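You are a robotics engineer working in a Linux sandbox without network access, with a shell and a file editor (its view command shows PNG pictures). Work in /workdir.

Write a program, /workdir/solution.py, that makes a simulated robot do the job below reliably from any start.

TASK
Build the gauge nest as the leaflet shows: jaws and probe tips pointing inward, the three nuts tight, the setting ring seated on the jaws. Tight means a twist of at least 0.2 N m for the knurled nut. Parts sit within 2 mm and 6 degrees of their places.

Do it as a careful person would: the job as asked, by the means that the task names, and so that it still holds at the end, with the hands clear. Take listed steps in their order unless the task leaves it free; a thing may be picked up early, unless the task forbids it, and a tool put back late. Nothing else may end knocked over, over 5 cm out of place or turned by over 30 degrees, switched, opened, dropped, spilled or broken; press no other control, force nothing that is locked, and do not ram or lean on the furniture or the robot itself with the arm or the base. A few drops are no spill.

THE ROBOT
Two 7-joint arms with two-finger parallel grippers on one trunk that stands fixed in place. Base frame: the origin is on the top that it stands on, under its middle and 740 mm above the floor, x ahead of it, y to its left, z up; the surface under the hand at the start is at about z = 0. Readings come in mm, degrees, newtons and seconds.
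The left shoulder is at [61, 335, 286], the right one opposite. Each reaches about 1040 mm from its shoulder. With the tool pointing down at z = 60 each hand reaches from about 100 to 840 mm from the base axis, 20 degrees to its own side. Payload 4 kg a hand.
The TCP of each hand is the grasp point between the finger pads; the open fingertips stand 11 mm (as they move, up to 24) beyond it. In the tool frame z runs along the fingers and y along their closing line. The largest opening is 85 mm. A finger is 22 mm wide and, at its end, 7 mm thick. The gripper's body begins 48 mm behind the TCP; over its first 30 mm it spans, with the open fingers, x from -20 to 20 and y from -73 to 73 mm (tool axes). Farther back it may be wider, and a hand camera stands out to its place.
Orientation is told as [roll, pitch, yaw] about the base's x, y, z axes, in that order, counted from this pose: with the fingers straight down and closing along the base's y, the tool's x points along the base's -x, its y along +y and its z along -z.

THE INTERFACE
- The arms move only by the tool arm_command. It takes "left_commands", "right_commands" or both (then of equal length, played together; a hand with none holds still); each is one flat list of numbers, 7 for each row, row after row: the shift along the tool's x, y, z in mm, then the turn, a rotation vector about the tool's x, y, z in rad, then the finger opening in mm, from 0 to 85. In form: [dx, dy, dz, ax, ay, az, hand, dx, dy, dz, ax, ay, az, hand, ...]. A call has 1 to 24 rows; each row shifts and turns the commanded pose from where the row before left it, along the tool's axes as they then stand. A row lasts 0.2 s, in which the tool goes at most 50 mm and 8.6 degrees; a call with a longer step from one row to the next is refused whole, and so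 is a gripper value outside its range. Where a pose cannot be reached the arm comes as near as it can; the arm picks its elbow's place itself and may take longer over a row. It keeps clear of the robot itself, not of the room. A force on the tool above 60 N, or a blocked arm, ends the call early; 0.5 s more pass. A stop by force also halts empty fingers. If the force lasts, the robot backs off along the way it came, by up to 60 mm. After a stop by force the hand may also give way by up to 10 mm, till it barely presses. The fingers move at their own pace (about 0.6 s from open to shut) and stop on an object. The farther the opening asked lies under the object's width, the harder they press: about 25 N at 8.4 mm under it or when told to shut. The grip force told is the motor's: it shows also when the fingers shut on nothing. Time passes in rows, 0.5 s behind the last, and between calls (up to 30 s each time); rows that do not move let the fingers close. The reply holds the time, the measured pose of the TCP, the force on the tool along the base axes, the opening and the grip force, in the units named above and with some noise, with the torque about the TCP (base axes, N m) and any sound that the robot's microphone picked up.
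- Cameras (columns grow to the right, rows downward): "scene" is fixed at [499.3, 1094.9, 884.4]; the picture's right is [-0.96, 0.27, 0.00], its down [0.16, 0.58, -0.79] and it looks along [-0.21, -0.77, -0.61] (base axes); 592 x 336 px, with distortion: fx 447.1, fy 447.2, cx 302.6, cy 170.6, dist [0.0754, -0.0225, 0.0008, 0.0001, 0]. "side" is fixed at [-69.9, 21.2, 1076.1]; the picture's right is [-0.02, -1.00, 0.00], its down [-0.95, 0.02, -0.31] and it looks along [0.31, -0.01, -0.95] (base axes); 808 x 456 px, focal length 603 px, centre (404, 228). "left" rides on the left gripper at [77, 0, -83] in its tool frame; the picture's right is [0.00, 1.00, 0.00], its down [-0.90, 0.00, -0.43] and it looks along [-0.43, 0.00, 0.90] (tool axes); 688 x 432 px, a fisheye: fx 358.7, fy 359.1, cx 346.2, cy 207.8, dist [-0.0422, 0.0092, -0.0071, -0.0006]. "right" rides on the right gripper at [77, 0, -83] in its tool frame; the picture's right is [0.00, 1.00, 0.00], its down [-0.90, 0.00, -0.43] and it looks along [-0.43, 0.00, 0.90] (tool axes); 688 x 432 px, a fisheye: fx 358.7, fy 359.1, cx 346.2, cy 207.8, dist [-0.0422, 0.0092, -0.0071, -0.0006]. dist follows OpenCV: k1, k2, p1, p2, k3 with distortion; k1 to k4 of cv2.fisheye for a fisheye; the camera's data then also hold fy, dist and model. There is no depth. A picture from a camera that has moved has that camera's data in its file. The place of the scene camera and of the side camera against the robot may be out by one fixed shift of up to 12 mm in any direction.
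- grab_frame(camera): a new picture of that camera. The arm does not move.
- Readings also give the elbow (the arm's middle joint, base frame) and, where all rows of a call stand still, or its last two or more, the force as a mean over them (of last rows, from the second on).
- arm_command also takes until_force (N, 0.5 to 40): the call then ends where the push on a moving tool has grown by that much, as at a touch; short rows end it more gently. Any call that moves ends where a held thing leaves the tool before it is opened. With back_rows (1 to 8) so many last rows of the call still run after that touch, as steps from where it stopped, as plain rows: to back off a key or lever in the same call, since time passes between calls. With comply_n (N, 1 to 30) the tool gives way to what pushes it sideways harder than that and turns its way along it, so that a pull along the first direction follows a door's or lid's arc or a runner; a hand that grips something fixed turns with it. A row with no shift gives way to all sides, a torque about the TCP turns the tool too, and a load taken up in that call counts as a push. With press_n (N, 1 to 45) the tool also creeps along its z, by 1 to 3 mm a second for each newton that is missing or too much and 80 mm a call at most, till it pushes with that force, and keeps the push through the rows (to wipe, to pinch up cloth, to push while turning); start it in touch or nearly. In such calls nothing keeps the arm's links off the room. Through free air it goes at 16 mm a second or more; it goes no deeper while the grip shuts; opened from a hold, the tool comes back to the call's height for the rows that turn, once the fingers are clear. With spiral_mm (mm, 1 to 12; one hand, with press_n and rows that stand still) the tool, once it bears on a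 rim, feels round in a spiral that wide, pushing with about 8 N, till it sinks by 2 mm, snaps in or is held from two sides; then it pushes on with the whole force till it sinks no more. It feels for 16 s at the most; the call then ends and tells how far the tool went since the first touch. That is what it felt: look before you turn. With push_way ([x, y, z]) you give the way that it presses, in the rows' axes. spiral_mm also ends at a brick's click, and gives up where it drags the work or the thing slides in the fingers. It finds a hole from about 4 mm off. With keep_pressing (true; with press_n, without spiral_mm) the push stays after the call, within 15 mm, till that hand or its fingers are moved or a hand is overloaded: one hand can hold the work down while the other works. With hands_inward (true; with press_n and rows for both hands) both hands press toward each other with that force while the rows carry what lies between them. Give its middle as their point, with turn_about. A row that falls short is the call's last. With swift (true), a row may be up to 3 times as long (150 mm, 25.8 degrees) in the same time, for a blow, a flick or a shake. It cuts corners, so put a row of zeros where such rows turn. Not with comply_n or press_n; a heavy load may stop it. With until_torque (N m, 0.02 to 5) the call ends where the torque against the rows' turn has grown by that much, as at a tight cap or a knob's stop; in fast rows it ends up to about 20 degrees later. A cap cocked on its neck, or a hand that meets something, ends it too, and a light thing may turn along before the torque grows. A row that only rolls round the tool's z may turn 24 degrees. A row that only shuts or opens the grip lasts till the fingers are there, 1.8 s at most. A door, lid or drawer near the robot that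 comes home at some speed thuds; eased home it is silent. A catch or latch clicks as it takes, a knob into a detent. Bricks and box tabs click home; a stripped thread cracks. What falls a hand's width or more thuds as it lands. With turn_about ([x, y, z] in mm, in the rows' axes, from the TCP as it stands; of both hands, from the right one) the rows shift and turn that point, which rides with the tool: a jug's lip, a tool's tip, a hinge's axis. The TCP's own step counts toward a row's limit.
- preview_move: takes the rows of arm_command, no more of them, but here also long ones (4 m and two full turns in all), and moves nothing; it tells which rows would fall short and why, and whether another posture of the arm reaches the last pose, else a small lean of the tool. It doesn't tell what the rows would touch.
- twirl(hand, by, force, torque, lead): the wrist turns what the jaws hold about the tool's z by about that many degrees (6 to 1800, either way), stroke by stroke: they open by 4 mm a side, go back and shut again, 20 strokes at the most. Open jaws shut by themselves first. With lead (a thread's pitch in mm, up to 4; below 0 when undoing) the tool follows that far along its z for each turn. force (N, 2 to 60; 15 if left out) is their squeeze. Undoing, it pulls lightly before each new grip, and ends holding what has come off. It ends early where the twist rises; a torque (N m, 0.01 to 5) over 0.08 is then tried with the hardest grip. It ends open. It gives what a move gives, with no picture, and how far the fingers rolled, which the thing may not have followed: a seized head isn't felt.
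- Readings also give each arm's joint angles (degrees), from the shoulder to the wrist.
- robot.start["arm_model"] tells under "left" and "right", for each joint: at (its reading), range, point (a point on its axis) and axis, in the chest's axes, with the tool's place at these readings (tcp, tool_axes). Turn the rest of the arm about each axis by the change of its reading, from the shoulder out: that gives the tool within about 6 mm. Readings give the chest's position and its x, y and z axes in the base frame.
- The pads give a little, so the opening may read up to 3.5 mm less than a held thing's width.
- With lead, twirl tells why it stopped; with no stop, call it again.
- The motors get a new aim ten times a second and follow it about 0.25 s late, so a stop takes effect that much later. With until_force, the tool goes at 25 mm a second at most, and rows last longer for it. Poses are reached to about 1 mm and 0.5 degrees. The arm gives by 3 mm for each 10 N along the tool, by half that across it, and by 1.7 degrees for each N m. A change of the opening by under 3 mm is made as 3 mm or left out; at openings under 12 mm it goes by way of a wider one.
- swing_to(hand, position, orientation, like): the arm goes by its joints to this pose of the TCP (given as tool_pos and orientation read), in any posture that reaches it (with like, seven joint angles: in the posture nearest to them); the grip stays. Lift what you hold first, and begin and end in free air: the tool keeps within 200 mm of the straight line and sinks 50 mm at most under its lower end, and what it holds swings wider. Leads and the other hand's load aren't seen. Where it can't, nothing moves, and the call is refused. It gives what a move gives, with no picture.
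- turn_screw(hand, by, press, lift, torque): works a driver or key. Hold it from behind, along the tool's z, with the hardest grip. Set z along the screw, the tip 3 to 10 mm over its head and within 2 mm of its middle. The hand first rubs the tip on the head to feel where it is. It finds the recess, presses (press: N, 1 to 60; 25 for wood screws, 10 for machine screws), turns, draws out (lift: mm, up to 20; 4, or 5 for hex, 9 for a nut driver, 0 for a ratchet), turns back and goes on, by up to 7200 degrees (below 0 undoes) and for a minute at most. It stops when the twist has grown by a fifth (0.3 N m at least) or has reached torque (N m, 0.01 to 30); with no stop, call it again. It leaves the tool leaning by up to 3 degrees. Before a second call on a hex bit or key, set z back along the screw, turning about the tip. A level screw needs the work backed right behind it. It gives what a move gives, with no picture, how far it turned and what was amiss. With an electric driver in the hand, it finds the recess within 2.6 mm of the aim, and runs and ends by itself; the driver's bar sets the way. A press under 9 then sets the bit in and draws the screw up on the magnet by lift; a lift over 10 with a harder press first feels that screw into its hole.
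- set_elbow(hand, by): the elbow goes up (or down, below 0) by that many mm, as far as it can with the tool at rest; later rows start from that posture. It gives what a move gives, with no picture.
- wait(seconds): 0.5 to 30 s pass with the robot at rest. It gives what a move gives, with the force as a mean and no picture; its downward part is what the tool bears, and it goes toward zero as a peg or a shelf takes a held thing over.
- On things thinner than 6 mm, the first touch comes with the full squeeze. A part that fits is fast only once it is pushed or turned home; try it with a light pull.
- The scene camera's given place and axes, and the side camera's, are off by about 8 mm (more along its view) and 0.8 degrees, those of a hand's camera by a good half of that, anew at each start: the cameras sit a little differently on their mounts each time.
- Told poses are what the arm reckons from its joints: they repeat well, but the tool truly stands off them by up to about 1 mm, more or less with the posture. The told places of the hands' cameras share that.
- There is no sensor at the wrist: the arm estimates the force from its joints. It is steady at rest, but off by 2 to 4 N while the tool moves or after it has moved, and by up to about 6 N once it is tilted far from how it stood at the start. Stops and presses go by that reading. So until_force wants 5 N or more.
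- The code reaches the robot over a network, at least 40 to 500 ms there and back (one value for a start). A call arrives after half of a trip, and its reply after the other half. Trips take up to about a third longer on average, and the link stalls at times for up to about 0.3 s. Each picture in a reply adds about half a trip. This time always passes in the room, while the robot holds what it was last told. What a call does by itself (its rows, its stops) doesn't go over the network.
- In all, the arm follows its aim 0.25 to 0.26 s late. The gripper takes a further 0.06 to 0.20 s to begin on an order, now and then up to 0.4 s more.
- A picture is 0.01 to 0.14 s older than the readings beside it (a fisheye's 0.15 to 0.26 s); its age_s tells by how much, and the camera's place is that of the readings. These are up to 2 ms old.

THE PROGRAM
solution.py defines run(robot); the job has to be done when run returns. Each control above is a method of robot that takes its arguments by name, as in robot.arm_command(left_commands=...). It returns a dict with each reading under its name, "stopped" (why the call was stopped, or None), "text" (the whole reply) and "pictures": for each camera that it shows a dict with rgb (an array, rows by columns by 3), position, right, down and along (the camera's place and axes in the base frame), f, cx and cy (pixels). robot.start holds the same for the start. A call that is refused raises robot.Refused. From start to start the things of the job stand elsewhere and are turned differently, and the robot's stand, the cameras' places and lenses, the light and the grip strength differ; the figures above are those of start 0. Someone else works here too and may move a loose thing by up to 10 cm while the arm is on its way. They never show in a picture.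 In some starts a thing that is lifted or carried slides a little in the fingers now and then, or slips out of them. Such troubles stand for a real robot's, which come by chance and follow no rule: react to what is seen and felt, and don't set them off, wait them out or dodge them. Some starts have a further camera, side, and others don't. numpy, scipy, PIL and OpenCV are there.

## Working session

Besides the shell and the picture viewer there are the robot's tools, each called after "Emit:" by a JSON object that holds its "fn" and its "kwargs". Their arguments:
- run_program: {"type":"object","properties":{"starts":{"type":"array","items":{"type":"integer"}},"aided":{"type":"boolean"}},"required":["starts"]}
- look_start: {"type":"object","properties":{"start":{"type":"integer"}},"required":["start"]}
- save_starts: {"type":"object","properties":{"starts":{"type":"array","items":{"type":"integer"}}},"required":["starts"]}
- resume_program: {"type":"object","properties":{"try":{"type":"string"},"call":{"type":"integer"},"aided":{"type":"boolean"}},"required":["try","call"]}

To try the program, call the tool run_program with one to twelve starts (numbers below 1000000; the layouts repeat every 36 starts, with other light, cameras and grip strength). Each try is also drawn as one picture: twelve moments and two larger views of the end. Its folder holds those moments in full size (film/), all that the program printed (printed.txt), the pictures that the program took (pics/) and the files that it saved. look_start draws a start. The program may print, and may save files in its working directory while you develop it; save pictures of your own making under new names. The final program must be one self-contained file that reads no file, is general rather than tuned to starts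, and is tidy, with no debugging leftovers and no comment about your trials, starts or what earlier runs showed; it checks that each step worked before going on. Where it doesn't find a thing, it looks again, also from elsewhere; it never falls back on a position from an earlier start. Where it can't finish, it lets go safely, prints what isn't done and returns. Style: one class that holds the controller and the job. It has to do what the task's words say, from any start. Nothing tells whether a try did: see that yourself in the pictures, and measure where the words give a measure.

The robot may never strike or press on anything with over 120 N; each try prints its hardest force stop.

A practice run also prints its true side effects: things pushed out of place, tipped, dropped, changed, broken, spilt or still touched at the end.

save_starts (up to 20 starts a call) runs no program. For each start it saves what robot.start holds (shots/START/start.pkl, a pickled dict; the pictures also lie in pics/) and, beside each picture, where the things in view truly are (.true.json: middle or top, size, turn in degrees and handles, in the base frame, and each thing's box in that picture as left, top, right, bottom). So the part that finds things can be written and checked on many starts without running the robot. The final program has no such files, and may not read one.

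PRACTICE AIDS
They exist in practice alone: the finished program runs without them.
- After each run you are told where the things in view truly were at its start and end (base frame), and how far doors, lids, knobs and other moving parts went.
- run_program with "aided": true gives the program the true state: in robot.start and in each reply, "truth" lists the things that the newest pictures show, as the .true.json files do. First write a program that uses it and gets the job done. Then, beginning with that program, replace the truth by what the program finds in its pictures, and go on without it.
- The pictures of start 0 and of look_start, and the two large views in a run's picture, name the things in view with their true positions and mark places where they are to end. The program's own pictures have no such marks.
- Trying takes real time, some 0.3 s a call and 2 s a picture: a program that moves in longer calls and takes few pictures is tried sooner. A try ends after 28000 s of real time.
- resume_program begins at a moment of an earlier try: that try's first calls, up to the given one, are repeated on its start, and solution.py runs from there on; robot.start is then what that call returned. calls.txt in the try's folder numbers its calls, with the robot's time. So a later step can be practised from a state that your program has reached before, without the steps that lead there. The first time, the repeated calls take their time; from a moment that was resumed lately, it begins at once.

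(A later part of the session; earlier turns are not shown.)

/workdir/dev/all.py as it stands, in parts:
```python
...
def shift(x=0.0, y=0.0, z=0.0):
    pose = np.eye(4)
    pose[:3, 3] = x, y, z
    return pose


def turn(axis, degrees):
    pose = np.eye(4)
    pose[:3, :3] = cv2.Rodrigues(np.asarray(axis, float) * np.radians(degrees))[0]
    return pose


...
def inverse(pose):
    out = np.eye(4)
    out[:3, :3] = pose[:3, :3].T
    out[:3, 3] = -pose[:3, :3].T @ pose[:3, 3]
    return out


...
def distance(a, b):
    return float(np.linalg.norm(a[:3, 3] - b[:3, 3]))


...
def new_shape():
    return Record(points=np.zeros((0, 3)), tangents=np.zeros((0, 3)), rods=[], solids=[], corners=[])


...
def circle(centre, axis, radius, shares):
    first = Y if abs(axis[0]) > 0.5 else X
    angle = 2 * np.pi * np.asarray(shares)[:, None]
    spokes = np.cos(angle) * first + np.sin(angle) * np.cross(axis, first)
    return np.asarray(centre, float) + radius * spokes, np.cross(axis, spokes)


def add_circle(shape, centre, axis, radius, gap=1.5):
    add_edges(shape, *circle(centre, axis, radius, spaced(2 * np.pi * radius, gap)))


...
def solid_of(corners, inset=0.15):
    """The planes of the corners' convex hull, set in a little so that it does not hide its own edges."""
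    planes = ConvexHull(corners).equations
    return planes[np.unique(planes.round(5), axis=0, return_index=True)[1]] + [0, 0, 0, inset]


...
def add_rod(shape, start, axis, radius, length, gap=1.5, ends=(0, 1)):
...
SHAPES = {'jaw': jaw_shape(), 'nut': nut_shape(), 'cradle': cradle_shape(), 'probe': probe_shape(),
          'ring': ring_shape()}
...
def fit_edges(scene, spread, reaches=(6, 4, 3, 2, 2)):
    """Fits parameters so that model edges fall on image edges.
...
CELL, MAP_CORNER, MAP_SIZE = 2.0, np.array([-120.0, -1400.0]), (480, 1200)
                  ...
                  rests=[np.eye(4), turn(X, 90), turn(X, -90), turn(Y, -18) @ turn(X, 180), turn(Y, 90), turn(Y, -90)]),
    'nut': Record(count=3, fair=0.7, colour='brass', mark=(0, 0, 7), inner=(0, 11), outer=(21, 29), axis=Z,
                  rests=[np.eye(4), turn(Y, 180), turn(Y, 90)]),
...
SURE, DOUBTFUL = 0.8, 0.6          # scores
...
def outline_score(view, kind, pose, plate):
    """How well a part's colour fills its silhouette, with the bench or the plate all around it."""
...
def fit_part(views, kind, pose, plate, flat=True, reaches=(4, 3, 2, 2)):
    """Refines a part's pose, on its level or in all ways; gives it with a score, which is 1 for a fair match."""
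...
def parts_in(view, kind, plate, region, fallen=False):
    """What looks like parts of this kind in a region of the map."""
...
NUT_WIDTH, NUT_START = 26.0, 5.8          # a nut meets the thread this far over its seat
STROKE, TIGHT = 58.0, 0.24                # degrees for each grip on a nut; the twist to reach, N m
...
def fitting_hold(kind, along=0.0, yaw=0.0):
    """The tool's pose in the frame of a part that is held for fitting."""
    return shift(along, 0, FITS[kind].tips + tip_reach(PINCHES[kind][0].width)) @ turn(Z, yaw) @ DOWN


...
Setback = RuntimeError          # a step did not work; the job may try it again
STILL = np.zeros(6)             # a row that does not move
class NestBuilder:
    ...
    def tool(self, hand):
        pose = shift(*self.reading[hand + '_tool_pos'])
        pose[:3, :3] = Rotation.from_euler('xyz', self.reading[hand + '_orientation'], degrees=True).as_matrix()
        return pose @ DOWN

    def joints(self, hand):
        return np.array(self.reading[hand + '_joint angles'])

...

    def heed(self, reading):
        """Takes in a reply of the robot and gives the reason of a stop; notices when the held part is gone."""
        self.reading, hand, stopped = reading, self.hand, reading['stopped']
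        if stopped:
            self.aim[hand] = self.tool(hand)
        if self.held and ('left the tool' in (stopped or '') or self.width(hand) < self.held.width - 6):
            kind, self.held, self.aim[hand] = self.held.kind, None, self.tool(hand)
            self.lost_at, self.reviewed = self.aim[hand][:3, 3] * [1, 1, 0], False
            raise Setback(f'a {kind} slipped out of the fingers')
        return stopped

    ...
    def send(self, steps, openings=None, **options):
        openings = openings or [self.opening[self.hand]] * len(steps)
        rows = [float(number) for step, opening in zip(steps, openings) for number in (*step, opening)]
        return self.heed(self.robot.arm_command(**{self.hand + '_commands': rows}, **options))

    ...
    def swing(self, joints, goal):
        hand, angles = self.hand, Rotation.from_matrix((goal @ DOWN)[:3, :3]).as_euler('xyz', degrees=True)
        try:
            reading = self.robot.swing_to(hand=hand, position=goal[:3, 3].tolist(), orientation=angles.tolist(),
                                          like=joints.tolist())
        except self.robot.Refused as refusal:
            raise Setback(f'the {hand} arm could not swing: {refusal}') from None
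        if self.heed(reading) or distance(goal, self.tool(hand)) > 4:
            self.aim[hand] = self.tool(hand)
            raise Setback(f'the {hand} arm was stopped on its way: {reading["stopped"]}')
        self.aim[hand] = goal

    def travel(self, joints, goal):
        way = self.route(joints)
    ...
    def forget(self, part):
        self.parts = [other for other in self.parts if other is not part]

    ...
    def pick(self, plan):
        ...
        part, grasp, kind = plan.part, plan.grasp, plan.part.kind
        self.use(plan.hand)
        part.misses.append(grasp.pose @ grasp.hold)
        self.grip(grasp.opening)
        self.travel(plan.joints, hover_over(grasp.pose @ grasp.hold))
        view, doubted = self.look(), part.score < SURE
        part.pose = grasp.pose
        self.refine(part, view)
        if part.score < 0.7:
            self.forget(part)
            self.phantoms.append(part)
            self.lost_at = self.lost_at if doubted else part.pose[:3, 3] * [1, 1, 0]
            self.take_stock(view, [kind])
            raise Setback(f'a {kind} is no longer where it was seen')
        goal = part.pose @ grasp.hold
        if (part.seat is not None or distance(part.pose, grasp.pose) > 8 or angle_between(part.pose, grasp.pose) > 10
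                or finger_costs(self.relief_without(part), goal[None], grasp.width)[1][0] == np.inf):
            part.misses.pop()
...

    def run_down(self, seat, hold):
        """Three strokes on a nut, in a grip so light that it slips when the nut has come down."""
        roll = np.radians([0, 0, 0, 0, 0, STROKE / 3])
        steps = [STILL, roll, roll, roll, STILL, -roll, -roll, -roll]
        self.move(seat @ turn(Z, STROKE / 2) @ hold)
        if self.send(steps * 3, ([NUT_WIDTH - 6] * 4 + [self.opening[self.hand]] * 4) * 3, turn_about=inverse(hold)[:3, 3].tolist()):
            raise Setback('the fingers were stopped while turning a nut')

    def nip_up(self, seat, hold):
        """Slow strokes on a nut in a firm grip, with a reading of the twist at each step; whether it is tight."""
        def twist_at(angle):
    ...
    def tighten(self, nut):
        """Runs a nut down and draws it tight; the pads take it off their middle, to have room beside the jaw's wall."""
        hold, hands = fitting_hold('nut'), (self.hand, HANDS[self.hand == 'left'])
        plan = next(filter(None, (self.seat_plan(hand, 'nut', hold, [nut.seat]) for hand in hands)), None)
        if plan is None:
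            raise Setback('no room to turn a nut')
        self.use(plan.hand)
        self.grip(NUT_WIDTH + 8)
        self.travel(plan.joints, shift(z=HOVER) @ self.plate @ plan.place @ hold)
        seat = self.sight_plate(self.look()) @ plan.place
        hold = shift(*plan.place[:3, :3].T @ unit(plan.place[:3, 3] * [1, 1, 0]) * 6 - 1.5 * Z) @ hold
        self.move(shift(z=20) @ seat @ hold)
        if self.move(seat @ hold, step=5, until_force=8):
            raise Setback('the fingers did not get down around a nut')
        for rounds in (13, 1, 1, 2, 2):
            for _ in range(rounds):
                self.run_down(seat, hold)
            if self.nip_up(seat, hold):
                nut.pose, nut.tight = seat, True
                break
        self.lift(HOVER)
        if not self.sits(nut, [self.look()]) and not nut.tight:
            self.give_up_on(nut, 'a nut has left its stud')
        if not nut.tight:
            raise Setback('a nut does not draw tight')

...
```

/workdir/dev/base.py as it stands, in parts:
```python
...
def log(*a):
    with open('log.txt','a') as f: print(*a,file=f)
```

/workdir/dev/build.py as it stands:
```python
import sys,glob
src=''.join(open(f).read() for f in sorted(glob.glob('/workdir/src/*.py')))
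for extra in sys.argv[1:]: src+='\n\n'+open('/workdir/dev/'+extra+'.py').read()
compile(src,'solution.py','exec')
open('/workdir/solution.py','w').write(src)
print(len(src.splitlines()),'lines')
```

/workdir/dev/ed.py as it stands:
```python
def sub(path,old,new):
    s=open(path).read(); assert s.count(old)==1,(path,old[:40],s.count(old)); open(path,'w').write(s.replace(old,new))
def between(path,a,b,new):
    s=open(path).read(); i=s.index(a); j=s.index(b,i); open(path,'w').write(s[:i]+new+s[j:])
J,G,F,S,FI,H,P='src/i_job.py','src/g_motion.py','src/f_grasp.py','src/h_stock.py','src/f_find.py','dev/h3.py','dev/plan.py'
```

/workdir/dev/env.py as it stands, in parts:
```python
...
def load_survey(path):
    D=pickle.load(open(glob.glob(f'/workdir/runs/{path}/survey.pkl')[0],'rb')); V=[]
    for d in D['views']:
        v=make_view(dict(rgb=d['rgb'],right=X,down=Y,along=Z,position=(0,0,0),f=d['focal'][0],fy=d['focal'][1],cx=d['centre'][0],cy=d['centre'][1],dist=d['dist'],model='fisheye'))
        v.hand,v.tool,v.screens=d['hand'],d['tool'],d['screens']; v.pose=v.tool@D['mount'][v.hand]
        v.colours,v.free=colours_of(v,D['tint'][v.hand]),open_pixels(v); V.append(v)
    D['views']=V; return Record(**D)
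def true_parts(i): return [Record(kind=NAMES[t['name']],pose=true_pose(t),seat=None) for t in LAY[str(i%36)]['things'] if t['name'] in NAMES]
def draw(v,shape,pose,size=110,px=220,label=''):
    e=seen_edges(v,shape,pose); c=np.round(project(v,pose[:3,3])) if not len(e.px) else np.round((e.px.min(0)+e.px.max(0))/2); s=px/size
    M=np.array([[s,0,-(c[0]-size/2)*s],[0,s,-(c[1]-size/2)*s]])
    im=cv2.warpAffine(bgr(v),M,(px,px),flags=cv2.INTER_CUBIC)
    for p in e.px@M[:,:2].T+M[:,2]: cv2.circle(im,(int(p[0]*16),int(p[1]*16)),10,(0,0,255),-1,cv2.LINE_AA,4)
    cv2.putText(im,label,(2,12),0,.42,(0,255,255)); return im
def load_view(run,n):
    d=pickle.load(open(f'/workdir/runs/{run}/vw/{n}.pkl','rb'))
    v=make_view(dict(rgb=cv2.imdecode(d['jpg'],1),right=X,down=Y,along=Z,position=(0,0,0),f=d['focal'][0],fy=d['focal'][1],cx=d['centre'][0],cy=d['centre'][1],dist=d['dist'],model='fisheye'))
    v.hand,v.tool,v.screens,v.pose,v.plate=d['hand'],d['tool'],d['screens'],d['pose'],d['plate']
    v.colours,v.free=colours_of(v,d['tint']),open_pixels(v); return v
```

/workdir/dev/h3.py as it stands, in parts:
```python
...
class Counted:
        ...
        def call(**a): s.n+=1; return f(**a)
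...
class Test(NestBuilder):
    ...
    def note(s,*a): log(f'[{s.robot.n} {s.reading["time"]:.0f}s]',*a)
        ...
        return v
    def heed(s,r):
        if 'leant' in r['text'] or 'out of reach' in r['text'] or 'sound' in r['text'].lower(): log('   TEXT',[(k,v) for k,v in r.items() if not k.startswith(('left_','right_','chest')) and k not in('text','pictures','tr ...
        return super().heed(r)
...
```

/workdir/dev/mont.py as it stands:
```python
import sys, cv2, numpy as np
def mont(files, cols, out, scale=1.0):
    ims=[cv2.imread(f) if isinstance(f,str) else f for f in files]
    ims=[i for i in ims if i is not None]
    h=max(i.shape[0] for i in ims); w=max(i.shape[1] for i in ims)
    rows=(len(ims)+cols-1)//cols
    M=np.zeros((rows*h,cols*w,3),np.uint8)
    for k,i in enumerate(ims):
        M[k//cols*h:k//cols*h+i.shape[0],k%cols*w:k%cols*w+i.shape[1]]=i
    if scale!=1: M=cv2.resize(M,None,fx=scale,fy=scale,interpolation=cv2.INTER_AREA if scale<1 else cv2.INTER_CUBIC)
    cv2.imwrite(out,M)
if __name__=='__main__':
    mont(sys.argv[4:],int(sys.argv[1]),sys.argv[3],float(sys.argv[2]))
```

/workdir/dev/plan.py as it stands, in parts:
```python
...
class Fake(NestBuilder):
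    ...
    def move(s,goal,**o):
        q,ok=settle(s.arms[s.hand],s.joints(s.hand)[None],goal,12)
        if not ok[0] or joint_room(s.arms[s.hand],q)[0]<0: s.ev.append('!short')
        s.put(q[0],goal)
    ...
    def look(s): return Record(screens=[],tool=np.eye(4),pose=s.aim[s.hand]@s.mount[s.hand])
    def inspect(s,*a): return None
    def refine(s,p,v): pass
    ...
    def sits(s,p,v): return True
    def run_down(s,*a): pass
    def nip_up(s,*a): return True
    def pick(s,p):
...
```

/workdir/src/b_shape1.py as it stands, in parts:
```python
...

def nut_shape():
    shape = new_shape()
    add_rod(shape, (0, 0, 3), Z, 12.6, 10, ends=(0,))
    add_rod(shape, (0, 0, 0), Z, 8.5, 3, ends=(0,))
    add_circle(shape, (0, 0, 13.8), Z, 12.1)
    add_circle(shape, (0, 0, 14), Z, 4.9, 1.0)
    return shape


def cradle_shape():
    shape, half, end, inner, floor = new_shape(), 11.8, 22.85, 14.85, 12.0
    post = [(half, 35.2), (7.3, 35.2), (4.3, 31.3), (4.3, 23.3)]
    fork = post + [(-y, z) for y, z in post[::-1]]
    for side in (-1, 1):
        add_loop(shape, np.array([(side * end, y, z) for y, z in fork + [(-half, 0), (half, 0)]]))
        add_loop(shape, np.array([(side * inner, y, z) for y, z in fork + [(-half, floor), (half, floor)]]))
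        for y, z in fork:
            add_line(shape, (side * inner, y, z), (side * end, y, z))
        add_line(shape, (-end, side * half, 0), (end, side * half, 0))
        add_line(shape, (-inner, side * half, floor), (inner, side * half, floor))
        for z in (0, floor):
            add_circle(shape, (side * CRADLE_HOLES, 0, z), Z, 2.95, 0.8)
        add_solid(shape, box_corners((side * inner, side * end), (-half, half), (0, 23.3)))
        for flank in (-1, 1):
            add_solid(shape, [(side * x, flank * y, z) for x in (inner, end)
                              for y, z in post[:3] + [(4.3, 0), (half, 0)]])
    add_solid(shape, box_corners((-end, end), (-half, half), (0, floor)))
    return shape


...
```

Emit:
{"fn": "run_program", "kwargs": {"starts": [0,9,1]}}

```text
start 0: the program ran to its end; ended at 217 s after 119 calls; force stops 0; side effects: none; picture: runs/014_start0/film.png
truly, at the start (base frame, mm): stepped jaw middle [428.0, 194.0, 12.0], turned 126.0 degrees; probe cradle middle [431.0, -290.0, 18.0], turned 56.0 degrees; gauge probe middle [246.0, -345.0, 7.0], turned -158.0 degrees; stepped jaw middle [192.0, 165.0, 12.0], turned 24.0 degrees; probe cradle middle [500.0, -349.0, 18.0], turned 125.0 degrees; gauge probe middle [406.0, -203.0, 7.0], turned -166.0 degrees; stepped jaw middle [280.0, 307.0, 12.0], turned -60.0 degrees; probe cradle middle [124.0, 32.0, 18.0], turned 70.0 degrees; gauge probe middle [301.0, -191.0, 7.0], turned 147.0 degrees; setting ring middle [449.0, -109.0, 13.0], turned 128.0 degrees; knurled nut middle [275.0, 3.0, 7.0], turned -21.0 degrees; knurled nut middle [163.0, -347.0, 7.0], turned -158.0 degrees; knurled nut middle [147.0, -235.0, 7.0], turned -50.0 degrees; leaflet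 middle [587.0, 600.0, 133.0], turned -90.0 degrees; leaflet middle [626.0, 7.0, 133.0], turned -92.0 degrees; rubber boot middle [393.0, 428.0, 35.0], turned 180.0 degrees
truly, at the end (base frame, mm): stepped jaw middle [312.0, 67.0, 24.0], turned -120.0 degrees; probe cradle middle [431.0, -290.0, 18.0], turned 56.0 degrees; gauge probe middle [246.0, -345.0, 7.0], turned -158.0 degrees; stepped jaw middle [390.0, 112.0, 24.0], turned 0.0 degrees; probe cradle middle [500.0, -349.0, 18.0], turned 125.0 degrees; gauge probe middle [406.0, -203.0, 7.0], turned -166.0 degrees; stepped jaw middle [312.0, 157.0, 24.0], turned 120.0 degrees; probe cradle middle [124.0, 32.0, 18.0], turned 70.0 degrees; gauge probe middle [301.0, -191.0, 7.0], turned 147.0 degrees; setting ring middle [449.0, -109.0, 13.0], turned 128.0 degrees; knurled nut middle [306.0, 56.0, 39.0], turned -39.0 degrees; knurled nut middle [163.0, -347.0, 7.0], turned -158.0 degrees; knurled nut middle [147.0, -235.0, 7.0], turned -50.0 degrees; leaflet middle [626.0, 7.0, 133.0], turned -92.0 degrees; probe rest middle [293.0, -282.0, 11.0], turned -90.0 degrees; outer race middle [263.0, 810.0, 13.0], turned -78.0 degrees
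o)
  File "solution.py", line 1090, in send
    return self.heed(self.robot.arm_command(**{self.hand + '_commands': rows}, **options))
                     ~~~~~~~~~~~~~~~~~~~~~~^^^^^^^^^^^^^^^^^^^^^^^^^^^^^^^^^^^^^^^^^^^^^^
  File "solution.py", line 1846, in call
    def call(**a): s.n+=1; return f(**a)
                                  ~^^^^^
           ~~~~~~~~~~~~^^
Refused: row 2 steps farther than a row can; nothing moved

start 9: the program ran to its end; ended at 287 s after 126 calls; force stops 0; side effects: none; picture: runs/014_start9/film.png
truly, at the start (base frame, mm): stepped jaw middle [95.0, -146.0, 12.0], turned -31.0 degrees; probe cradle middle [422.0, -555.0, 18.0], turned 171.0 degrees; gauge probe middle [178.0, -364.0, 7.0], turned -6.0 degrees; stepped jaw middle [467.0, -258.0, 12.0], turned -116.0 degrees; probe cradle middle [162.0, -632.0, 18.0], turned 174.0 degrees; gauge probe middle [437.0, -419.0, 7.0], turned 79.0 degrees; stepped jaw middle [460.0, -21.0, 12.0], turned -83.0 degrees; probe cradle middle [386.0, -322.0, 18.0], turned 25.0 degrees; gauge probe middle [169.0, -552.0, 7.0], turned 125.0 degrees; setting ring middle [331.0, -437.0, 13.0], turned -116.0 degrees; knurled nut middle [415.0, -658.0, 7.0], turned 74.0 degrees; knurled nut middle [314.0, -310.0, 7.0], turned 136.0 degrees; knurled nut middle [275.0, -732.0, 7.0], turned 34.0 degrees; leaflet middle [633.0, -224.0, 133.0], turned -90.0 degrees; probe rest middle [293.0, -582.0, 11.0], turned -90.0 degrees; rubber boot middle [393.0, 128.0, 35.0], turned 180.0 degrees
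truly, at the end (base frame, mm): stepped jaw middle [390.0, -188.0, 24.0], turned 0.0 degrees; probe cradle middle [422.0, -555.0, 18.0], turned 171.0 degrees; gauge probe middle [178.0, -364.0, 7.0], turned -6.0 degrees; stepped jaw middle [312.0, -233.0, 24.0], turned -120.0 degrees; probe cradle middle [162.0, -632.0, 18.0], turned 174.0 degrees; gauge probe middle [437.0, -419.0, 7.0], turned 79.0 degrees; stepped jaw middle [312.0, -143.0, 24.0], turned 120.0 degrees; probe cradle middle [386.0, -322.0, 18.0], turned 25.0 degrees; gauge probe middle [169.0, -552.0, 7.0], turned 125.0 degrees; setting ring middle [331.0, -437.0, 13.0], turned -116.0 degrees; knurled nut middle [415.0, -658.0, 7.0], turned 74.0 degrees; knurled nut middle [306.0, -244.0, 39.0], turned 106.0 degrees; knurled nut middle [275.0, -732.0, 7.0], turned 34.0 degrees; leaflet middle [633.0, -224.0, 133.0], turned -90.0 degrees; probe rest middle [293.0, -582.0, 11.0], turned -90.0 degrees; steel ball middle [297.0, 117.0, 16.0], turned 180.0 degrees
Setback: a nut is no longer where it was seen
o)
  File "solution.py", line 1090, in send
    return self.heed(self.robot.arm_command(**{self.hand + '_commands': rows}, **options))
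                     ~~~~~~~~~~~~~~~~~~~~~~^^^^^^^^^^^^^^^^^^^^^^^^^^^^^^^^^^^^^^^^^^^^^^
  File "solution.py", line 1846, in call
    def call(**a): s.n+=1; return f(**a)
                                  ~^^^^^
           ~~~~~~~~~~~~^^
Refused: row 2 steps farther than a row can; nothing moved

start 1: the program ran to its end; ended at 284 s after 147 calls; force stops 0; side effects: none; picture: runs/014_start1/film.png
truly, at the start (base frame, mm): stepped jaw middle [498.0, 411.0, 12.0], turned -115.0 degrees; probe cradle middle [412.0, -220.0, 18.0], turned -167.0 degrees; gauge probe middle [150.0, -214.0, 7.0], turned 159.0 degrees; stepped jaw middle [375.0, 376.0, 12.0], turned 135.0 degrees; probe cradle middle [464.0, -38.0, 18.0], turned 161.0 degrees; gauge probe middle [210.0, -6.0, 7.0], turned -51.0 degrees; stepped jaw middle [210.0, 380.0, 12.0], turned 173.0 degrees; probe cradle middle [341.0, 43.0, 18.0], turned -90.0 degrees; gauge probe middle [279.0, -265.0, 7.0], turned -133.0 degrees; setting ring middle [93.0, -124.0, 13.0], turned 176.0 degrees; knurled nut middle [370.0, -74.0, 7.0], turned 12.0 degrees; knurled nut middle [478.0, 71.0, 7.0], turned 117.0 degrees; knurled nut middle [299.0, -58.0, 7.0], turned -125.0 degrees; leaflet middle [587.0, 700.0, 133.0], turned -90.0 degrees; rubber boot middle [393.0, 528.0, 35.0], turned 180.0 degrees; leaflet middle [615.0, 69.0, 133.0], turned -89.0 degrees
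truly, at the end (base frame, mm): stepped jaw middle [312.0, 166.0, 24.0], turned -120.0 degrees; probe cradle middle [412.0, -220.0, 18.0], turned -167.0 degrees; gauge probe middle [150.0, -214.0, 7.0], turned 159.0 degrees; stepped jaw middle [312.0, 257.0, 24.0], turned 120.0 degrees; probe cradle middle [464.0, -38.0, 18.0], turned 161.0 degrees; gauge probe middle [210.0, -6.0, 7.0], turned -51.0 degrees; stepped jaw middle [390.0, 212.0, 24.0], turned 0.0 degrees; probe cradle middle [341.0, 43.0, 18.0], turned -90.0 degrees; gauge probe middle [279.0, -265.0, 7.0], turned -133.0 degrees; setting ring middle [93.0, -124.0, 13.0], turned 176.0 degrees; knurled nut middle [370.0, -74.0, 7.0], turned 12.0 degrees; knurled nut middle [306.0, 156.0, 39.0], turned 158.0 degrees; knurled nut middle [299.0, -58.0, 7.0], turned -125.0 degrees; leaflet middle [615.0, 69.0, 133.0], turned -89.0 degrees; probe rest middle [293.0, -182.0, 11.0], turned -90.0 degrees; steel ball middle [297.0, 517.0, 16.0], turned 180.0 degrees
Setback: a jaw slipped out of the fingers
o)
  File "solution.py", line 1090, in send
    return self.heed(self.robot.arm_command(**{self.hand + '_commands': rows}, **options))
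                     ~~~~~~~~~~~~~~~~~~~~~~^^^^^^^^^^^^^^^^^^^^^^^^^^^^^^^^^^^^^^^^^^^^^^
  File "solution.py", line 1846, in call
    def call(**a): s.n+=1; return f(**a)
                                  ~^^^^^
           ~~~~~~~~~~~~^^
Refused: row 2 steps farther than a row can; nothing moved
```

```bash
cd /workdir; cat > dev/lg.sh <<'EOF'
#!/bin/bash
# usage: lg.sh run_dir [extra grep -v pattern]
grep -v -e ' inspect ' -e '^ *File' -e '^  *~' -e '^    [a-z]' ${2:+-e "$2"} /workdir/runs/$1/log.txt | sed 's/stopped in row \([0-9]*\) ([a-z]* hand): /stop@\1 /; s/\(\.\) /  /g; s/  */ /g; s/\[ /[/g; s/ \]/]/g' | cut -c1-${W:-150}
EOF
chmod +x dev/lg.sh; dev/lg.sh 014_start1 | head -60; dev/lg.sh 014_start9 | tail -22
```

```text
[4 19s] park left [135 754 320.] [-104 20 -34 83.4 11 79.9 169.8]
[16 44s] calibrate right True [-2 -1.1 -1.9 -0.6 -0 0.8] [338.61 211.5 0] -0.27
[19 64s] STOCK c(411,-220)1.06 c(465,-38)1.14 c(341,43)1.19 j(377,376)1.06 j(501,412)1.19 j(210,380)1.13 n(480,70)1.27 n(371,-76)1.28 n(300,-59)1.28 p
[19 64s] PICK left jaw [501 412 0.] tilt 0 w 22 cost 153 seat 2
[21 75s] park right [350 -330 320.] [-90.1 -7 -79.4 104.6 -7.3 76.7 -167.9]
[31 99s] calibrate left True [-1.7 0.7 0.7 -0.2 0.1 -0.4] [338.61 211.5 0] -0.27
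[36 115s] refine jaw [-1.8 3.1 0 0 0 0.4] 1.07 None
[40 122s] lifted F [-0 -0 -2.] Mz -0.14 w 22.0 err [0.4 0.2 -0.2] 
[44 126s] hold [0.1 0.4 0.5 -0 0.3 0] sup 0.91
[44 126s] plate [-1.2 1.2 0.5 -0 0.1 0.1] sup 0.84
[46 129s] lower True [-0.1 -0.4 -0 0 0.3 -0.2]
[46 129s] release [311 167 13.] 2
[50 133s] sits jaw True [-0.6 -0.6 0.5 0.6 -0.2 -0.1] 1.00 share 0.97
[50 133s] PICK left jaw [377 376 -0.] tilt 0 w 22 cost 53 seat 1
[54 138s] refine jaw [-1.2 -2.3 0 0 0 0.8] 1.13 None
[58 144s] lifted F [0 -2 -3.] Mz -0.24 w 22.0 err [-0.4 -0.2 -0.7] 
[62 147s] hold [-0.2 -0.5 0.6 0 0.2 0.2] sup 0.84
[62 147s] plate [-1.4 0.6 0.5 0 0 0.3] sup 0.93
[64 151s] touch [310.3 259.4 38.2] F [-2 -1 -1.] Mz -0.04 w 22.0 err [0 0 0.] stop@8 the force on the too
[64 151s] lower True [-0.2 0.1 0.1 0.1 -0.1 0.2]
[64 151s] release [311 257 13.] 1
[68 154s] sits jaw True [0.1 -0.3 -0.7 -0.3 0.4 0.7] 1.03 share 1.00
[68 154s] PICK left jaw [210 380 0.] tilt 28 w 22 cost 49 MOVE
[72 159s] refine jaw [-1.4 0 0 0 0 0.5] 0.99 None
[76 166s] lifted F [-0 -2 -1.] Mz -0.12 w 22.0 err [0.4 -0.5 -0.4] 
[79 171s] release [420 380 0.] None
[81 174s] PICK left jaw [420 380 0.] tilt 0 w 22 cost 80 seat 0
[85 178s] refine jaw [0.4 -0.5 0 0 0 -0.3] 1.04 None
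[89 185s] lifted F [-1 -0 -2.] Mz -0.28 w 22.0 err [0.2 0.2 0.2] 
[90 188s] SETBACK a jaw slipped out of the fingers
[96 198s] refine jaw [-0 0 0 0 0 0.6] 1.06 None
[96 198s] refine jaw [0 0 0 0 0 0.] 0.0 None
[96 198s] refine jaw [0 0 0 0 0 0.] 0.29 None
[96 198s] refine jaw [0 0 0 0 0 0.] 0.0 None
[96 198s] refine jaw [0 0 0 0 0 0.] 0.31 None
[102 224s] sits jaw True [-0.6 -1.1 -0.5 -0.1 -0.4 0.2] 1.02 share 0.99
[102 224s] sits jaw True [0 0.4 -0.3 -0 0.7 -0.2] 1.01 share 1.00
[102 224s] PICK left jaw [417 359 0.] tilt 0 w 22 cost 66 seat 0
[106 228s] refine jaw [-0.5 -0.5 0 0 0 -0.1] 1.13 None
[110 235s] lifted F [-0 -1 -3.] Mz -0.08 w 22.0 err [-0.4 0.1 -0.5] 
[114 244s] hold [-0.2 -0.5 0.4 0 0.6 -0] sup 0.90
[114 244s] plate [-0.8 0.9 0.4 0 0.1 0.4] sup 0.88
[116 247s] lower True [-0.6 0.3 0.9 0 -0.2 -0.2]
[116 247s] release [390 213 12.] 0
[120 251s] sits jaw True [0.5 -0 0.5 -0.8 0.3 0.2] 1.02 share 1.00
[120 251s] PICK left nut [480 70 -0.] tilt 0 w 26 cost 50 seat 2
[124 256s] refine nut [-1.7 1.6 0 0 0 -0] 0.96 None
[128 262s] lifted F [-0 -1 -2.] Mz -0.1 w 25.5 err [0.1 0.2 -0.2] 
[132 268s] hold [0.4 0.3 1.3 -0 0.4 0] sup 0.67
[132 268s] plate [-1.2 1.4 0.9 -0 0.1 0.2] sup 0.86
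[134 271s] touch [305.7 156.8 60.8] F [0 -0 -0.] Mz 0.09 w 25.5 err [0 0 0.] stop@3 the force on the too
[134 271s] lower True [-0.1 -0.3 0 0.2 0.3 0.1]
[135 272s] release [305 157 33.] 2
[139 276s] sits nut True [-0.2 -0.4 -0.3 1.4 0.6 -0] 0.90 share 1.00
[143 279s] plate [-1.1 1.2 0.4 0 0 0.2] sup 0.91
Traceback (most recent call last):
Refused: row 2 steps farther than a row can; nothing moved

[147 284s] END ['2 x fit a nut', '3 x fit a cradle', '3 x fit a probe', '1 x fit a ring', '3 x tighten a nut'] cpu 43.612416498
[83 211s] hold [0.1 0.3 0.3 0 -0.2 -0.2] sup 0.79
[83 211s] plate [1 -0.2 -0.1 0.1 0 -0.1] sup 0.78
[85 215s] lower True [0.3 0.2 0.1 0.1 -0.1 -0]
[85 215s] release [391 -189 12.] 0
[89 219s] sits jaw True [0.2 0.3 -0.2 0.8 -0.3 0.5] 0.91 share 0.97
[89 219s] PICK left nut [315 -309 0.] tilt 0 w 26 cost 64 seat 0
[93 228s] refine nut [0.1 0.4 0 0 0 -0] 0.68 None
[93 228s] SETBACK a nut is no longer where it was seen
[99 247s] refine nut [-0.2 0.1 0 0 0 0] 0.96 None
[99 247s] PICK left nut [315 -310 0.] tilt 0 w 26 cost 72 seat 2
[103 256s] refine nut [-0.3 0.1 0 0 0 -0] 0.99 None
[107 264s] lifted F [-1 -1 -2.] Mz -0.18 w 25.6 err [-0.3 0.5 -0.2] 
[111 268s] hold [-0.2 0.4 -0.3 -0 0.3 0] sup 0.73
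[111 268s] plate [-0.3 -0.3 0.6 0.1 0.1 0] sup 0.85
[113 272s] lower True [-0.3 0.2 1.1 0.1 0 0]
[114 273s] release [305 -244 32.] 2
[118 277s] sits nut True [0.8 -0.1 -1.3 -0.3 0.5 -0] 0.98 share 1.00
[122 282s] plate [0.1 0.1 0.4 0.1 0 0.1] sup 0.91
Traceback (most recent call last):
Refused: row 2 steps farther than a row can; nothing moved

[126 287s] END ['2 x fit a nut', '3 x fit a cradle', '3 x fit a probe', '1 x fit a ring', '3 x tighten a nut'] cpu 32.343166939
```

```bash
cd /workdir && python3 - <<'EOF'
exec(open('dev/ed.py').read())
between(J,"    def run_down(","    def nip_up(",'''    def run_down(self, seat, hold):
        """One stroke on a nut and back, in a grip so light that it slips when the nut has come down."""
        forward = [np.radians([0, 0, 0, 0, 0, STROKE / 7])] * 7
        if distance(self.aim[self.hand], seat @ turn(Z, STROKE / 2) @ hold) > 0.01:
            self.move(seat @ turn(Z, STROKE / 2) @ hold)
        if self.send([STILL, *forward, STILL, *np.negative(forward)], [NUT_WIDTH - 6] * 8 + [self.opening[self.hand]] * 8,
                     turn_about=inverse(hold)[:3, 3].tolist()):
            raise Setback('the fingers were stopped while turning a nut')

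''')
sub(J,'''        if distance(self.aim[self.hand], seat @ turn(Z, STROKE / 2) @ hold) > 0.01:
            self.move(seat @ turn(Z, STROKE / 2) @ hold)
        if self.send([STILL, *forward, STILL, *np.negative(forward)], [NUT_WIDTH - 6] * 8 + [self.opening[self.hand]] * 8,
                     turn_about=inverse(hold)[:3, 3].tolist()):
            raise Setback('the fingers were stopped while turning a nut')
''','''        steps, openings = [STILL, *forward, STILL, *np.negative(forward)], [NUT_WIDTH - 6] * 8 + [self.opening[self.hand]] * 8
        self.move(seat @ turn(Z, STROKE / 2) @ hold)
        for _ in range(strokes):
            if self.send(steps, openings, turn_about=inverse(hold)[:3, 3].tolist()):
                raise Setback('the fingers were stopped while turning a nut')
''')
sub(J,'''    def run_down(self, seat, hold):
        """One stroke on a nut and back, in''','''    def run_down(self, seat, hold, strokes):
        """Quick strokes on a nut, in''')
sub(J,'''        for rounds in (13, 1, 1, 2, 2):
            for _ in range(rounds):
                self.run_down(seat, hold)
''','''        for strokes in (40, 3, 3, 5, 8):
            self.run_down(seat, hold, strokes)
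''')
sub(G,'''        return self.heed(self.robot.arm_command(**{self.hand + '_commands': rows}, **options))
''','''        return self.call(self.robot.arm_command, **{self.hand + '_commands': rows}, **options)
''')
between(G,"        try:\n            reading = self.robot.swing_to","        self.aim[hand] = goal\n\n    def travel",'''        stopped = self.call(self.robot.swing_to, hand=hand, position=goal[:3, 3].tolist(), orientation=angles.tolist(),
                            like=joints.tolist())
        if stopped or distance(goal, self.tool(hand)) > 4:
            self.aim[hand] = self.tool(hand)
            raise Setback(f'the {hand} arm did not get to its place: {stopped}')
''')
sub(G,'''    def heed(self, reading):
        """Takes in a reply of the robot and gives the reason of a stop; notices when the held part is gone."""
        self.reading, hand, stopped = reading, self.hand, reading['stopped']
''','''    def call(self, control, **arguments):
        """Runs a control that moves and gives the reason of a stop; notices when the held part is gone."""
        try:
            self.reading = control(**arguments)
        except self.robot.Refused as refusal:
            raise Setback(f'a move was refused: {refusal}') from None
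        hand, stopped = self.hand, self.reading['stopped']
''')
between(H,"    def heed(s,r):","    def inspect(",'''    def call(s,c,**a):
        try: return super().call(c,**a)
        finally:
            r=s.reading; more=[(k,v) for k,v in r.items() if not k.startswith(('left_','right_','chest')) and k not in('text','pictures','truth','stopped','time')]
            if more or (r['stopped'] and 'until_force' not in a): s.note('   TEXT',r['stopped'],more)
''')
EOF
cat > dev/q.py <<'EOF'
exec(open('/workdir/dev/env.py').read())
D=[('014_start9',93,(314.5,-309.6)),('014_start9',103,(314.5,-309.6)),('014_start1',124,(478,71)),('012_start9',112,(314.5,-309.6)),('012_start9',140,(415,-658))]
ims=[];S=[]
for r,n,p in D:
    v=load_view(r,n); P,sc=fit_part([v],'nut',shift(*p),v.plate,reaches=(8,5,3,2,2)); S.append((v,P))
    ims.append(draw(v,SHAPES['nut'],P,70,260,f'{n} {sc:.2f} o{outline_score(v,"nut",P,v.plate):.2f}'))
raw=[draw(v,new_shape(),P@shift(z=7),70,260) for v,P in S]
cv2.imwrite('v/a.png',np.vstack([np.hstack(ims),np.hstack(raw)]))
EOF
python3 dev/q.py
```

```text
(no output)
```

View /workdir/v/a.png

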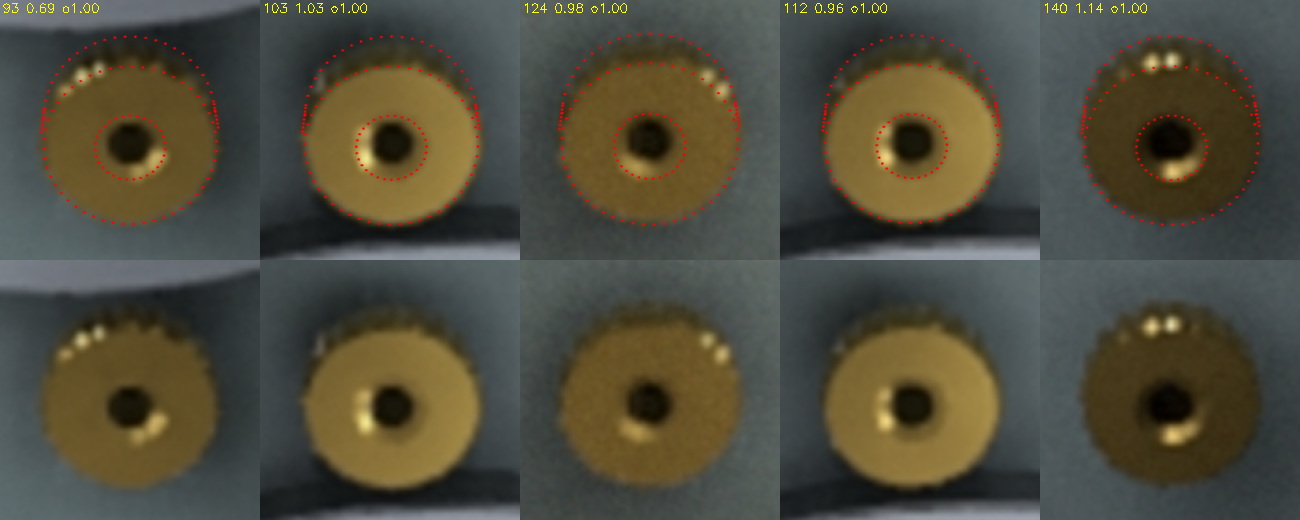

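```bash
cd /workdir && cat > dev/q.py <<'EOF'
exec(open('/workdir/dev/env.py').read())
D=[('014_start9',93,(314.5,-309.6)),('014_start9',103,(314.5,-309.6)),('014_start1',124,(478,71)),('012_start9',112,(314.5,-309.6)),('012_start9',140,(415,-658))]
S=[]
for r,n,p in D:
    v=load_view(r,n); S.append((v,fit_part([v],'nut',shift(*p),v.plate,reaches=(8,5,3,2,2))[0]))
for r,n in (('012_start9',120),('012_start9',148),('012_start9',173),('014_start1',132),('014_start9',111)):
    v=load_view(r,n); S.append((v,v.tool@inverse(fitting_hold('nut'))@shift(z=.7)))
def mk(a,zb,b,c,zc,zt=13.9):
    s=new_shape(); add_rod(s,(0,0,zb),Z,a,13-zb,ends=(0,)); add_rod(s,(0,0,0),Z,8.5,3,ends=(0,)); add_circle(s,(0,0,zt),Z,b); add_circle(s,(0,0,zc),Z,c,0.7)
    return s
def ev(p):
    sh=mk(*p); sh.solids[0]=solid_of(np.vstack([circle((0,0,z),Z,p[0],np.arange(20)/20)[0] for z in (p[1],12)]))
    return np.array([fit_edges(lambda x:[(v,sh,shift(*x,0)@P)],(2,2),(3,2,2))[1] for v,P in S])
print(np.array([fit_edges(lambda x:[(v,SHAPES['nut'],shift(*x,0)@P)],(2,2),(3,2,2))[1] for v,P in S]))
p=np.array([12.6,3,11.9,3.05,12.5]); best=ev(p).mean()
for st in (1,1,.5,.5):
    for k,d in enumerate((.2,.6,.15,.1,.4)):
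        for s in (-1,1):
            q=p.copy(); q[k]+=s*d*st; e=ev(q).mean()
            if e>best: best,p=e,q
print(p,ev(p))
EOF
python3 dev/q.py
```

```text
[0.44 0.68 0.68 0.65 0.79 0.57 0.66 0.7  0.63 0.49]
[12.7   4.8  11.9   3.25 12.5 ] [0.69 0.88 0.86 0.86 0.77 0.89 0.94 0.87 0.87 0.9 ]
```

```bash
cd /workdir && python3 - <<'EOF'
exec(open('dev/ed.py').read())
between('src/b_shape1.py',"def nut_shape(","def cradle_shape(",'''def nut_shape():
    shape = new_shape()
    add_rod(shape, (0, 0, 4.5), Z, 12.7, 8, ends=(0,))
    add_rod(shape, (0, 0, 0), Z, 8.5, 4.5, ends=(0,))
    add_circle(shape, (0, 0, 13.9), Z, 11.9)
    for z in (0, 12.5):
        add_circle(shape, (0, 0, z), Z, 3.25, 0.7)
    shape.corners.append(circle((0, 0, 14), Z, 11.9, np.arange(20) / 20)[0])
    return shape


''')
sub(FI,"fair=0.7, colour='brass'","fair=0.78, colour='brass'")
sub(J,'''        if part.score < 0.7:
            self.forget(part)''','''        if part.score < (0.7 if doubted else DOUBTFUL):
            self.forget(part)''')
EOF
cat > dev/q.py <<'EOF'
exec(open('/workdir/dev/env.py').read())
T=[];F=[]
for r in ('010_start1','010_start4','011_start13','011_start19','011_start2','011_start21','011_start25','011_start7'):
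    try: D=load_survey(r)
    except Exception as e: continue
    tp=[p for p in true_parts(int(r.split('start')[1])) if p.kind=='nut']
    for v in D.views:
        for f in parts_in(v,'nut',D.plate,np.ones(MAP_SIZE,bool)):
            (T if min(distance(f.pose,p.pose) for p in tp)<15 else F).append(round(f.score,2))
print(np.percentile(T,[5,10,25,50,75,100]),len(T),sorted(F)[-8:])
EOF
python3 dev/q.py; python3 dev/build.py base h3
```

```text
1927 lines
Traceback (most recent call last):
  File "/workdir/dev/q.py", line 8, in <module>
    for f in parts_in(v,'nut',D.plate,np.ones(MAP_SIZE,bool)):
             ~~~~~~~~^^^^^^^^^^^^^^^^^^^^^^^^^^^^^^^^^^^^^^^^
  File "/workdir/dev/all.py", line 890, in parts_in
    off = off_plate(plate, on_level(view, px, PLATE_TOP))
  File "/workdir/dev/all.py", line 756, in off_plate
    return np.linalg.norm(points[..., :2] - plate[:2, 3], axis=-1) - PLATE_RADIUS
                                            ~~~~~^^^^^^^
TypeError: 'NoneType' object is not subscriptable
```

Emit:
{"fn": "run_program", "kwargs": {"starts": [0,9,1]}}

```text
start 0: the program ran to its end; ended at 1412 s after 791 calls; force stops 0; side effects: none; picture: runs/015_start0/film.png
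truly, at the start (base frame, mm): stepped jaw middle [428.0, 194.0, 12.0], turned 126.0 degrees; probe cradle middle [431.0, -290.0, 18.0], turned 56.0 degrees; gauge probe middle [246.0, -345.0, 7.0], turned -158.0 degrees; stepped jaw middle [192.0, 165.0, 12.0], turned 24.0 degrees; probe cradle middle [500.0, -349.0, 18.0], turned 125.0 degrees; gauge probe middle [406.0, -203.0, 7.0], turned -166.0 degrees; stepped jaw middle [280.0, 307.0, 12.0], turned -60.0 degrees; probe cradle middle [124.0, 32.0, 18.0], turned 70.0 degrees; gauge probe middle [301.0, -191.0, 7.0], turned 147.0 degrees; setting ring middle [449.0, -109.0, 13.0], turned 128.0 degrees; knurled nut middle [275.0, 3.0, 7.0], turned -21.0 degrees; knurled nut middle [163.0, -347.0, 7.0], turned -158.0 degrees; knurled nut middle [147.0, -235.0, 7.0], turned -50.0 degrees; leaflet middle [587.0, 600.0, 133.0], turned -90.0 degrees; leaflet middle [626.0, 7.0, 133.0], turned -92.0 degrees; rubber boot middle [393.0, 428.0, 35.0], turned 180.0 degrees
truly, at the end (base frame, mm): stepped jaw middle [312.0, 67.0, 24.0], turned -120.0 degrees; probe cradle middle [377.0, 45.0, 30.0], turned 120.0 degrees; gauge probe middle [379.0, 181.0, 39.0], turned 60.0 degrees; stepped jaw middle [390.0, 112.0, 24.0], turned 0.0 degrees; probe cradle middle [260.0, 112.0, 30.0], turned 180.0 degrees; gauge probe middle [377.0, 43.0, 39.0], turned -60.0 degrees; stepped jaw middle [312.0, 157.0, 24.0], turned 120.0 degrees; probe cradle middle [377.0, 179.0, 30.0], turned 60.0 degrees; gauge probe middle [259.0, 112.0, 39.0], turned 180.0 degrees; setting ring middle [339.0, 112.0, 39.0], turned 143.0 degrees; knurled nut middle [306.0, 56.0, 33.0], turned -47.0 degrees; knurled nut middle [306.0, 167.0, 33.0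], turned -59.0 degrees; knurled nut middle [402.0, 112.0, 33.0], turned 110.0 degrees; outer race middle [263.0, 810.0, 13.0], turned -78.0 degrees; probe rest middle [293.0, -282.0, 11.0], turned -90.0 degrees; dust plug middle [313.0, 895.0, 15.0], turned 180.0 degrees
Setback: a nut lies otherwise than it seemed from afar
Setback: no way to grasp a probe
Setback: a probe lies otherwise than it seemed from afar
Setback: no way to grasp a probe
Setback: a probe is no longer where it was seen
The gauge nest is built.

start 9: the program ran to its end; ended at 1347 s after 581 calls; force stops 0; side effects: none; picture: runs/015_start9/film.png
truly, at the start (base frame, mm): stepped jaw middle [95.0, -146.0, 12.0], turned -31.0 degrees; probe cradle middle [422.0, -555.0, 18.0], turned 171.0 degrees; gauge probe middle [178.0, -364.0, 7.0], turned -6.0 degrees; stepped jaw middle [467.0, -258.0, 12.0], turned -116.0 degrees; probe cradle middle [162.0, -632.0, 18.0], turned 174.0 degrees; gauge probe middle [437.0, -419.0, 7.0], turned 79.0 degrees; stepped jaw middle [460.0, -21.0, 12.0], turned -83.0 degrees; probe cradle middle [386.0, -322.0, 18.0], turned 25.0 degrees; gauge probe middle [169.0, -552.0, 7.0], turned 125.0 degrees; setting ring middle [331.0, -437.0, 13.0], turned -116.0 degrees; knurled nut middle [415.0, -658.0, 7.0], turned 74.0 degrees; knurled nut middle [314.0, -310.0, 7.0], turned 136.0 degrees; knurled nut middle [275.0, -732.0, 7.0], turned 34.0 degrees; leaflet middle [633.0, -224.0, 133.0], turned -90.0 degrees; probe rest middle [293.0, -582.0, 11.0], turned -90.0 degrees; rubber boot middle [393.0, 128.0, 35.0], turned 180.0 degrees
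truly, at the end (base frame, mm): stepped jaw middle [391.0, -188.0, 24.0], turned 0.0 degrees; probe cradle middle [377.0, -256.0, 30.0], turned -60.0 degrees; gauge probe middle [378.0, -119.0, 39.0], turned 60.0 degrees; stepped jaw middle [312.0, -233.0, 24.0], turned -120.0 degrees; probe cradle middle [260.0, -188.0, 30.0], turned 0.0 degrees; gauge probe middle [258.0, -188.0, 39.0], turned -180.0 degrees; stepped jaw middle [312.0, -143.0, 24.0], turned 120.0 degrees; probe cradle middle [377.0, -120.0, 30.0], turned 60.0 degrees; gauge probe middle [378.0, -258.0, 39.0], turned -60.0 degrees; setting ring middle [338.0, -188.0, 39.0], turned -56.0 degrees; knurled nut middle [306.0, -133.0, 33.0], turned 58.0 degrees; knurled nut middle [402.0, -188.0, 33.0], turned 32.0 degrees; knurled nut middle [306.0, -244.0, 33.0], turned 76.0 degrees; cage ring middle [403.0, 337.0, 6.0], turned 180.0 degrees; inner race middle [400.0, 425.0, 17.0], turned -70.0 degrees; leaflet middle [587.0, 300.0, 133.0], turned -90.0 degrees
Setback: no way to grasp a nut
Setback: a probe is no longer where it was seen
Setback: a probe lies otherwise than it seemed from afar
Setback: no clear way for the left arm
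Setback: no clear way for the left arm
The gauge nest is built.

start 1: the program ran to its end; ended at 1813 s after 864 calls; force stops 0; side effects: none; picture: runs/015_start1/film.png
truly, at the start (base frame, mm): stepped jaw middle [498.0, 411.0, 12.0], turned -115.0 degrees; probe cradle middle [412.0, -220.0, 18.0], turned -167.0 degrees; gauge probe middle [150.0, -214.0, 7.0], turned 159.0 degrees; stepped jaw middle [375.0, 376.0, 12.0], turned 135.0 degrees; probe cradle middle [464.0, -38.0, 18.0], turned 161.0 degrees; gauge probe middle [210.0, -6.0, 7.0], turned -51.0 degrees; stepped jaw middle [210.0, 380.0, 12.0], turned 173.0 degrees; probe cradle middle [341.0, 43.0, 18.0], turned -90.0 degrees; gauge probe middle [279.0, -265.0, 7.0], turned -133.0 degrees; setting ring middle [93.0, -124.0, 13.0], turned 176.0 degrees; knurled nut middle [370.0, -74.0, 7.0], turned 12.0 degrees; knurled nut middle [478.0, 71.0, 7.0], turned 117.0 degrees; knurled nut middle [299.0, -58.0, 7.0], turned -125.0 degrees; leaflet middle [587.0, 700.0, 133.0], turned -90.0 degrees; rubber boot middle [393.0, 528.0, 35.0], turned 180.0 degrees; leaflet middle [615.0, 69.0, 133.0], turned -89.0 degrees
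truly, at the end (base frame, mm): stepped jaw middle [312.0, 166.0, 24.0], turned -120.0 degrees; probe cradle middle [412.0, -220.0, 18.0], turned -167.0 degrees; gauge probe middle [150.0, -214.0, 7.0], turned 159.0 degrees; stepped jaw middle [312.0, 258.0, 24.0], turned 119.0 degrees; probe cradle middle [464.0, -38.0, 18.0], turned 161.0 degrees; gauge probe middle [210.0, -6.0, 7.0], turned -51.0 degrees; stepped jaw middle [390.0, 212.0, 24.0], turned 0.0 degrees; probe cradle middle [341.0, 43.0, 18.0], turned -90.0 degrees; gauge probe middle [279.0, -265.0, 7.0], turned -133.0 degrees; setting ring middle [93.0, -124.0, 13.0], turned 176.0 degrees; knurled nut middle [306.0, 156.0, 33.0], turned 92.0 degrees; knurled nut middle [453.0, 383.0, 7.0], turned -92.0 degrees; knurled nut middle [402.0, 212.0, 33.0], turned -62.0 degrees; probe rest middle [293.0, -182.0, 11.0], turned -90.0 degrees; outer race middle [263.0, 910.0, 13.0], turned -78.0 degrees; steel ball middle [229.0, 553.0, 16.0], turned 180.0 degrees
Setback: a jaw does not go onto its seat
Setback: a jaw is no longer where it was seen
Setback: a nut slipped out of the fingers
Setback: a nut slipped out of the fingers
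Setback: a nut is no longer where it was seen
Setback: a nut lies otherwise than it seemed from afar
Setback: a nut lies otherwise than it seemed from afar
Setback: a nut does not draw tight
Setback: a nut has left its stud
Setback: a nut lies otherwise than it seemed from afar
Setback: a nut is not on its seat
Setback: a nut has slid out of its place in the fingers
Setback: a nut is not on its seat
Setback: a nut lies otherwise than it seemed from afar
Setback: a nut is no longer where it was seen
Not done: 1 x fit a nut; 3 x fit a cradle; 3 x fit a probe; 1 x fit a ring; 1 x tighten a nut
```

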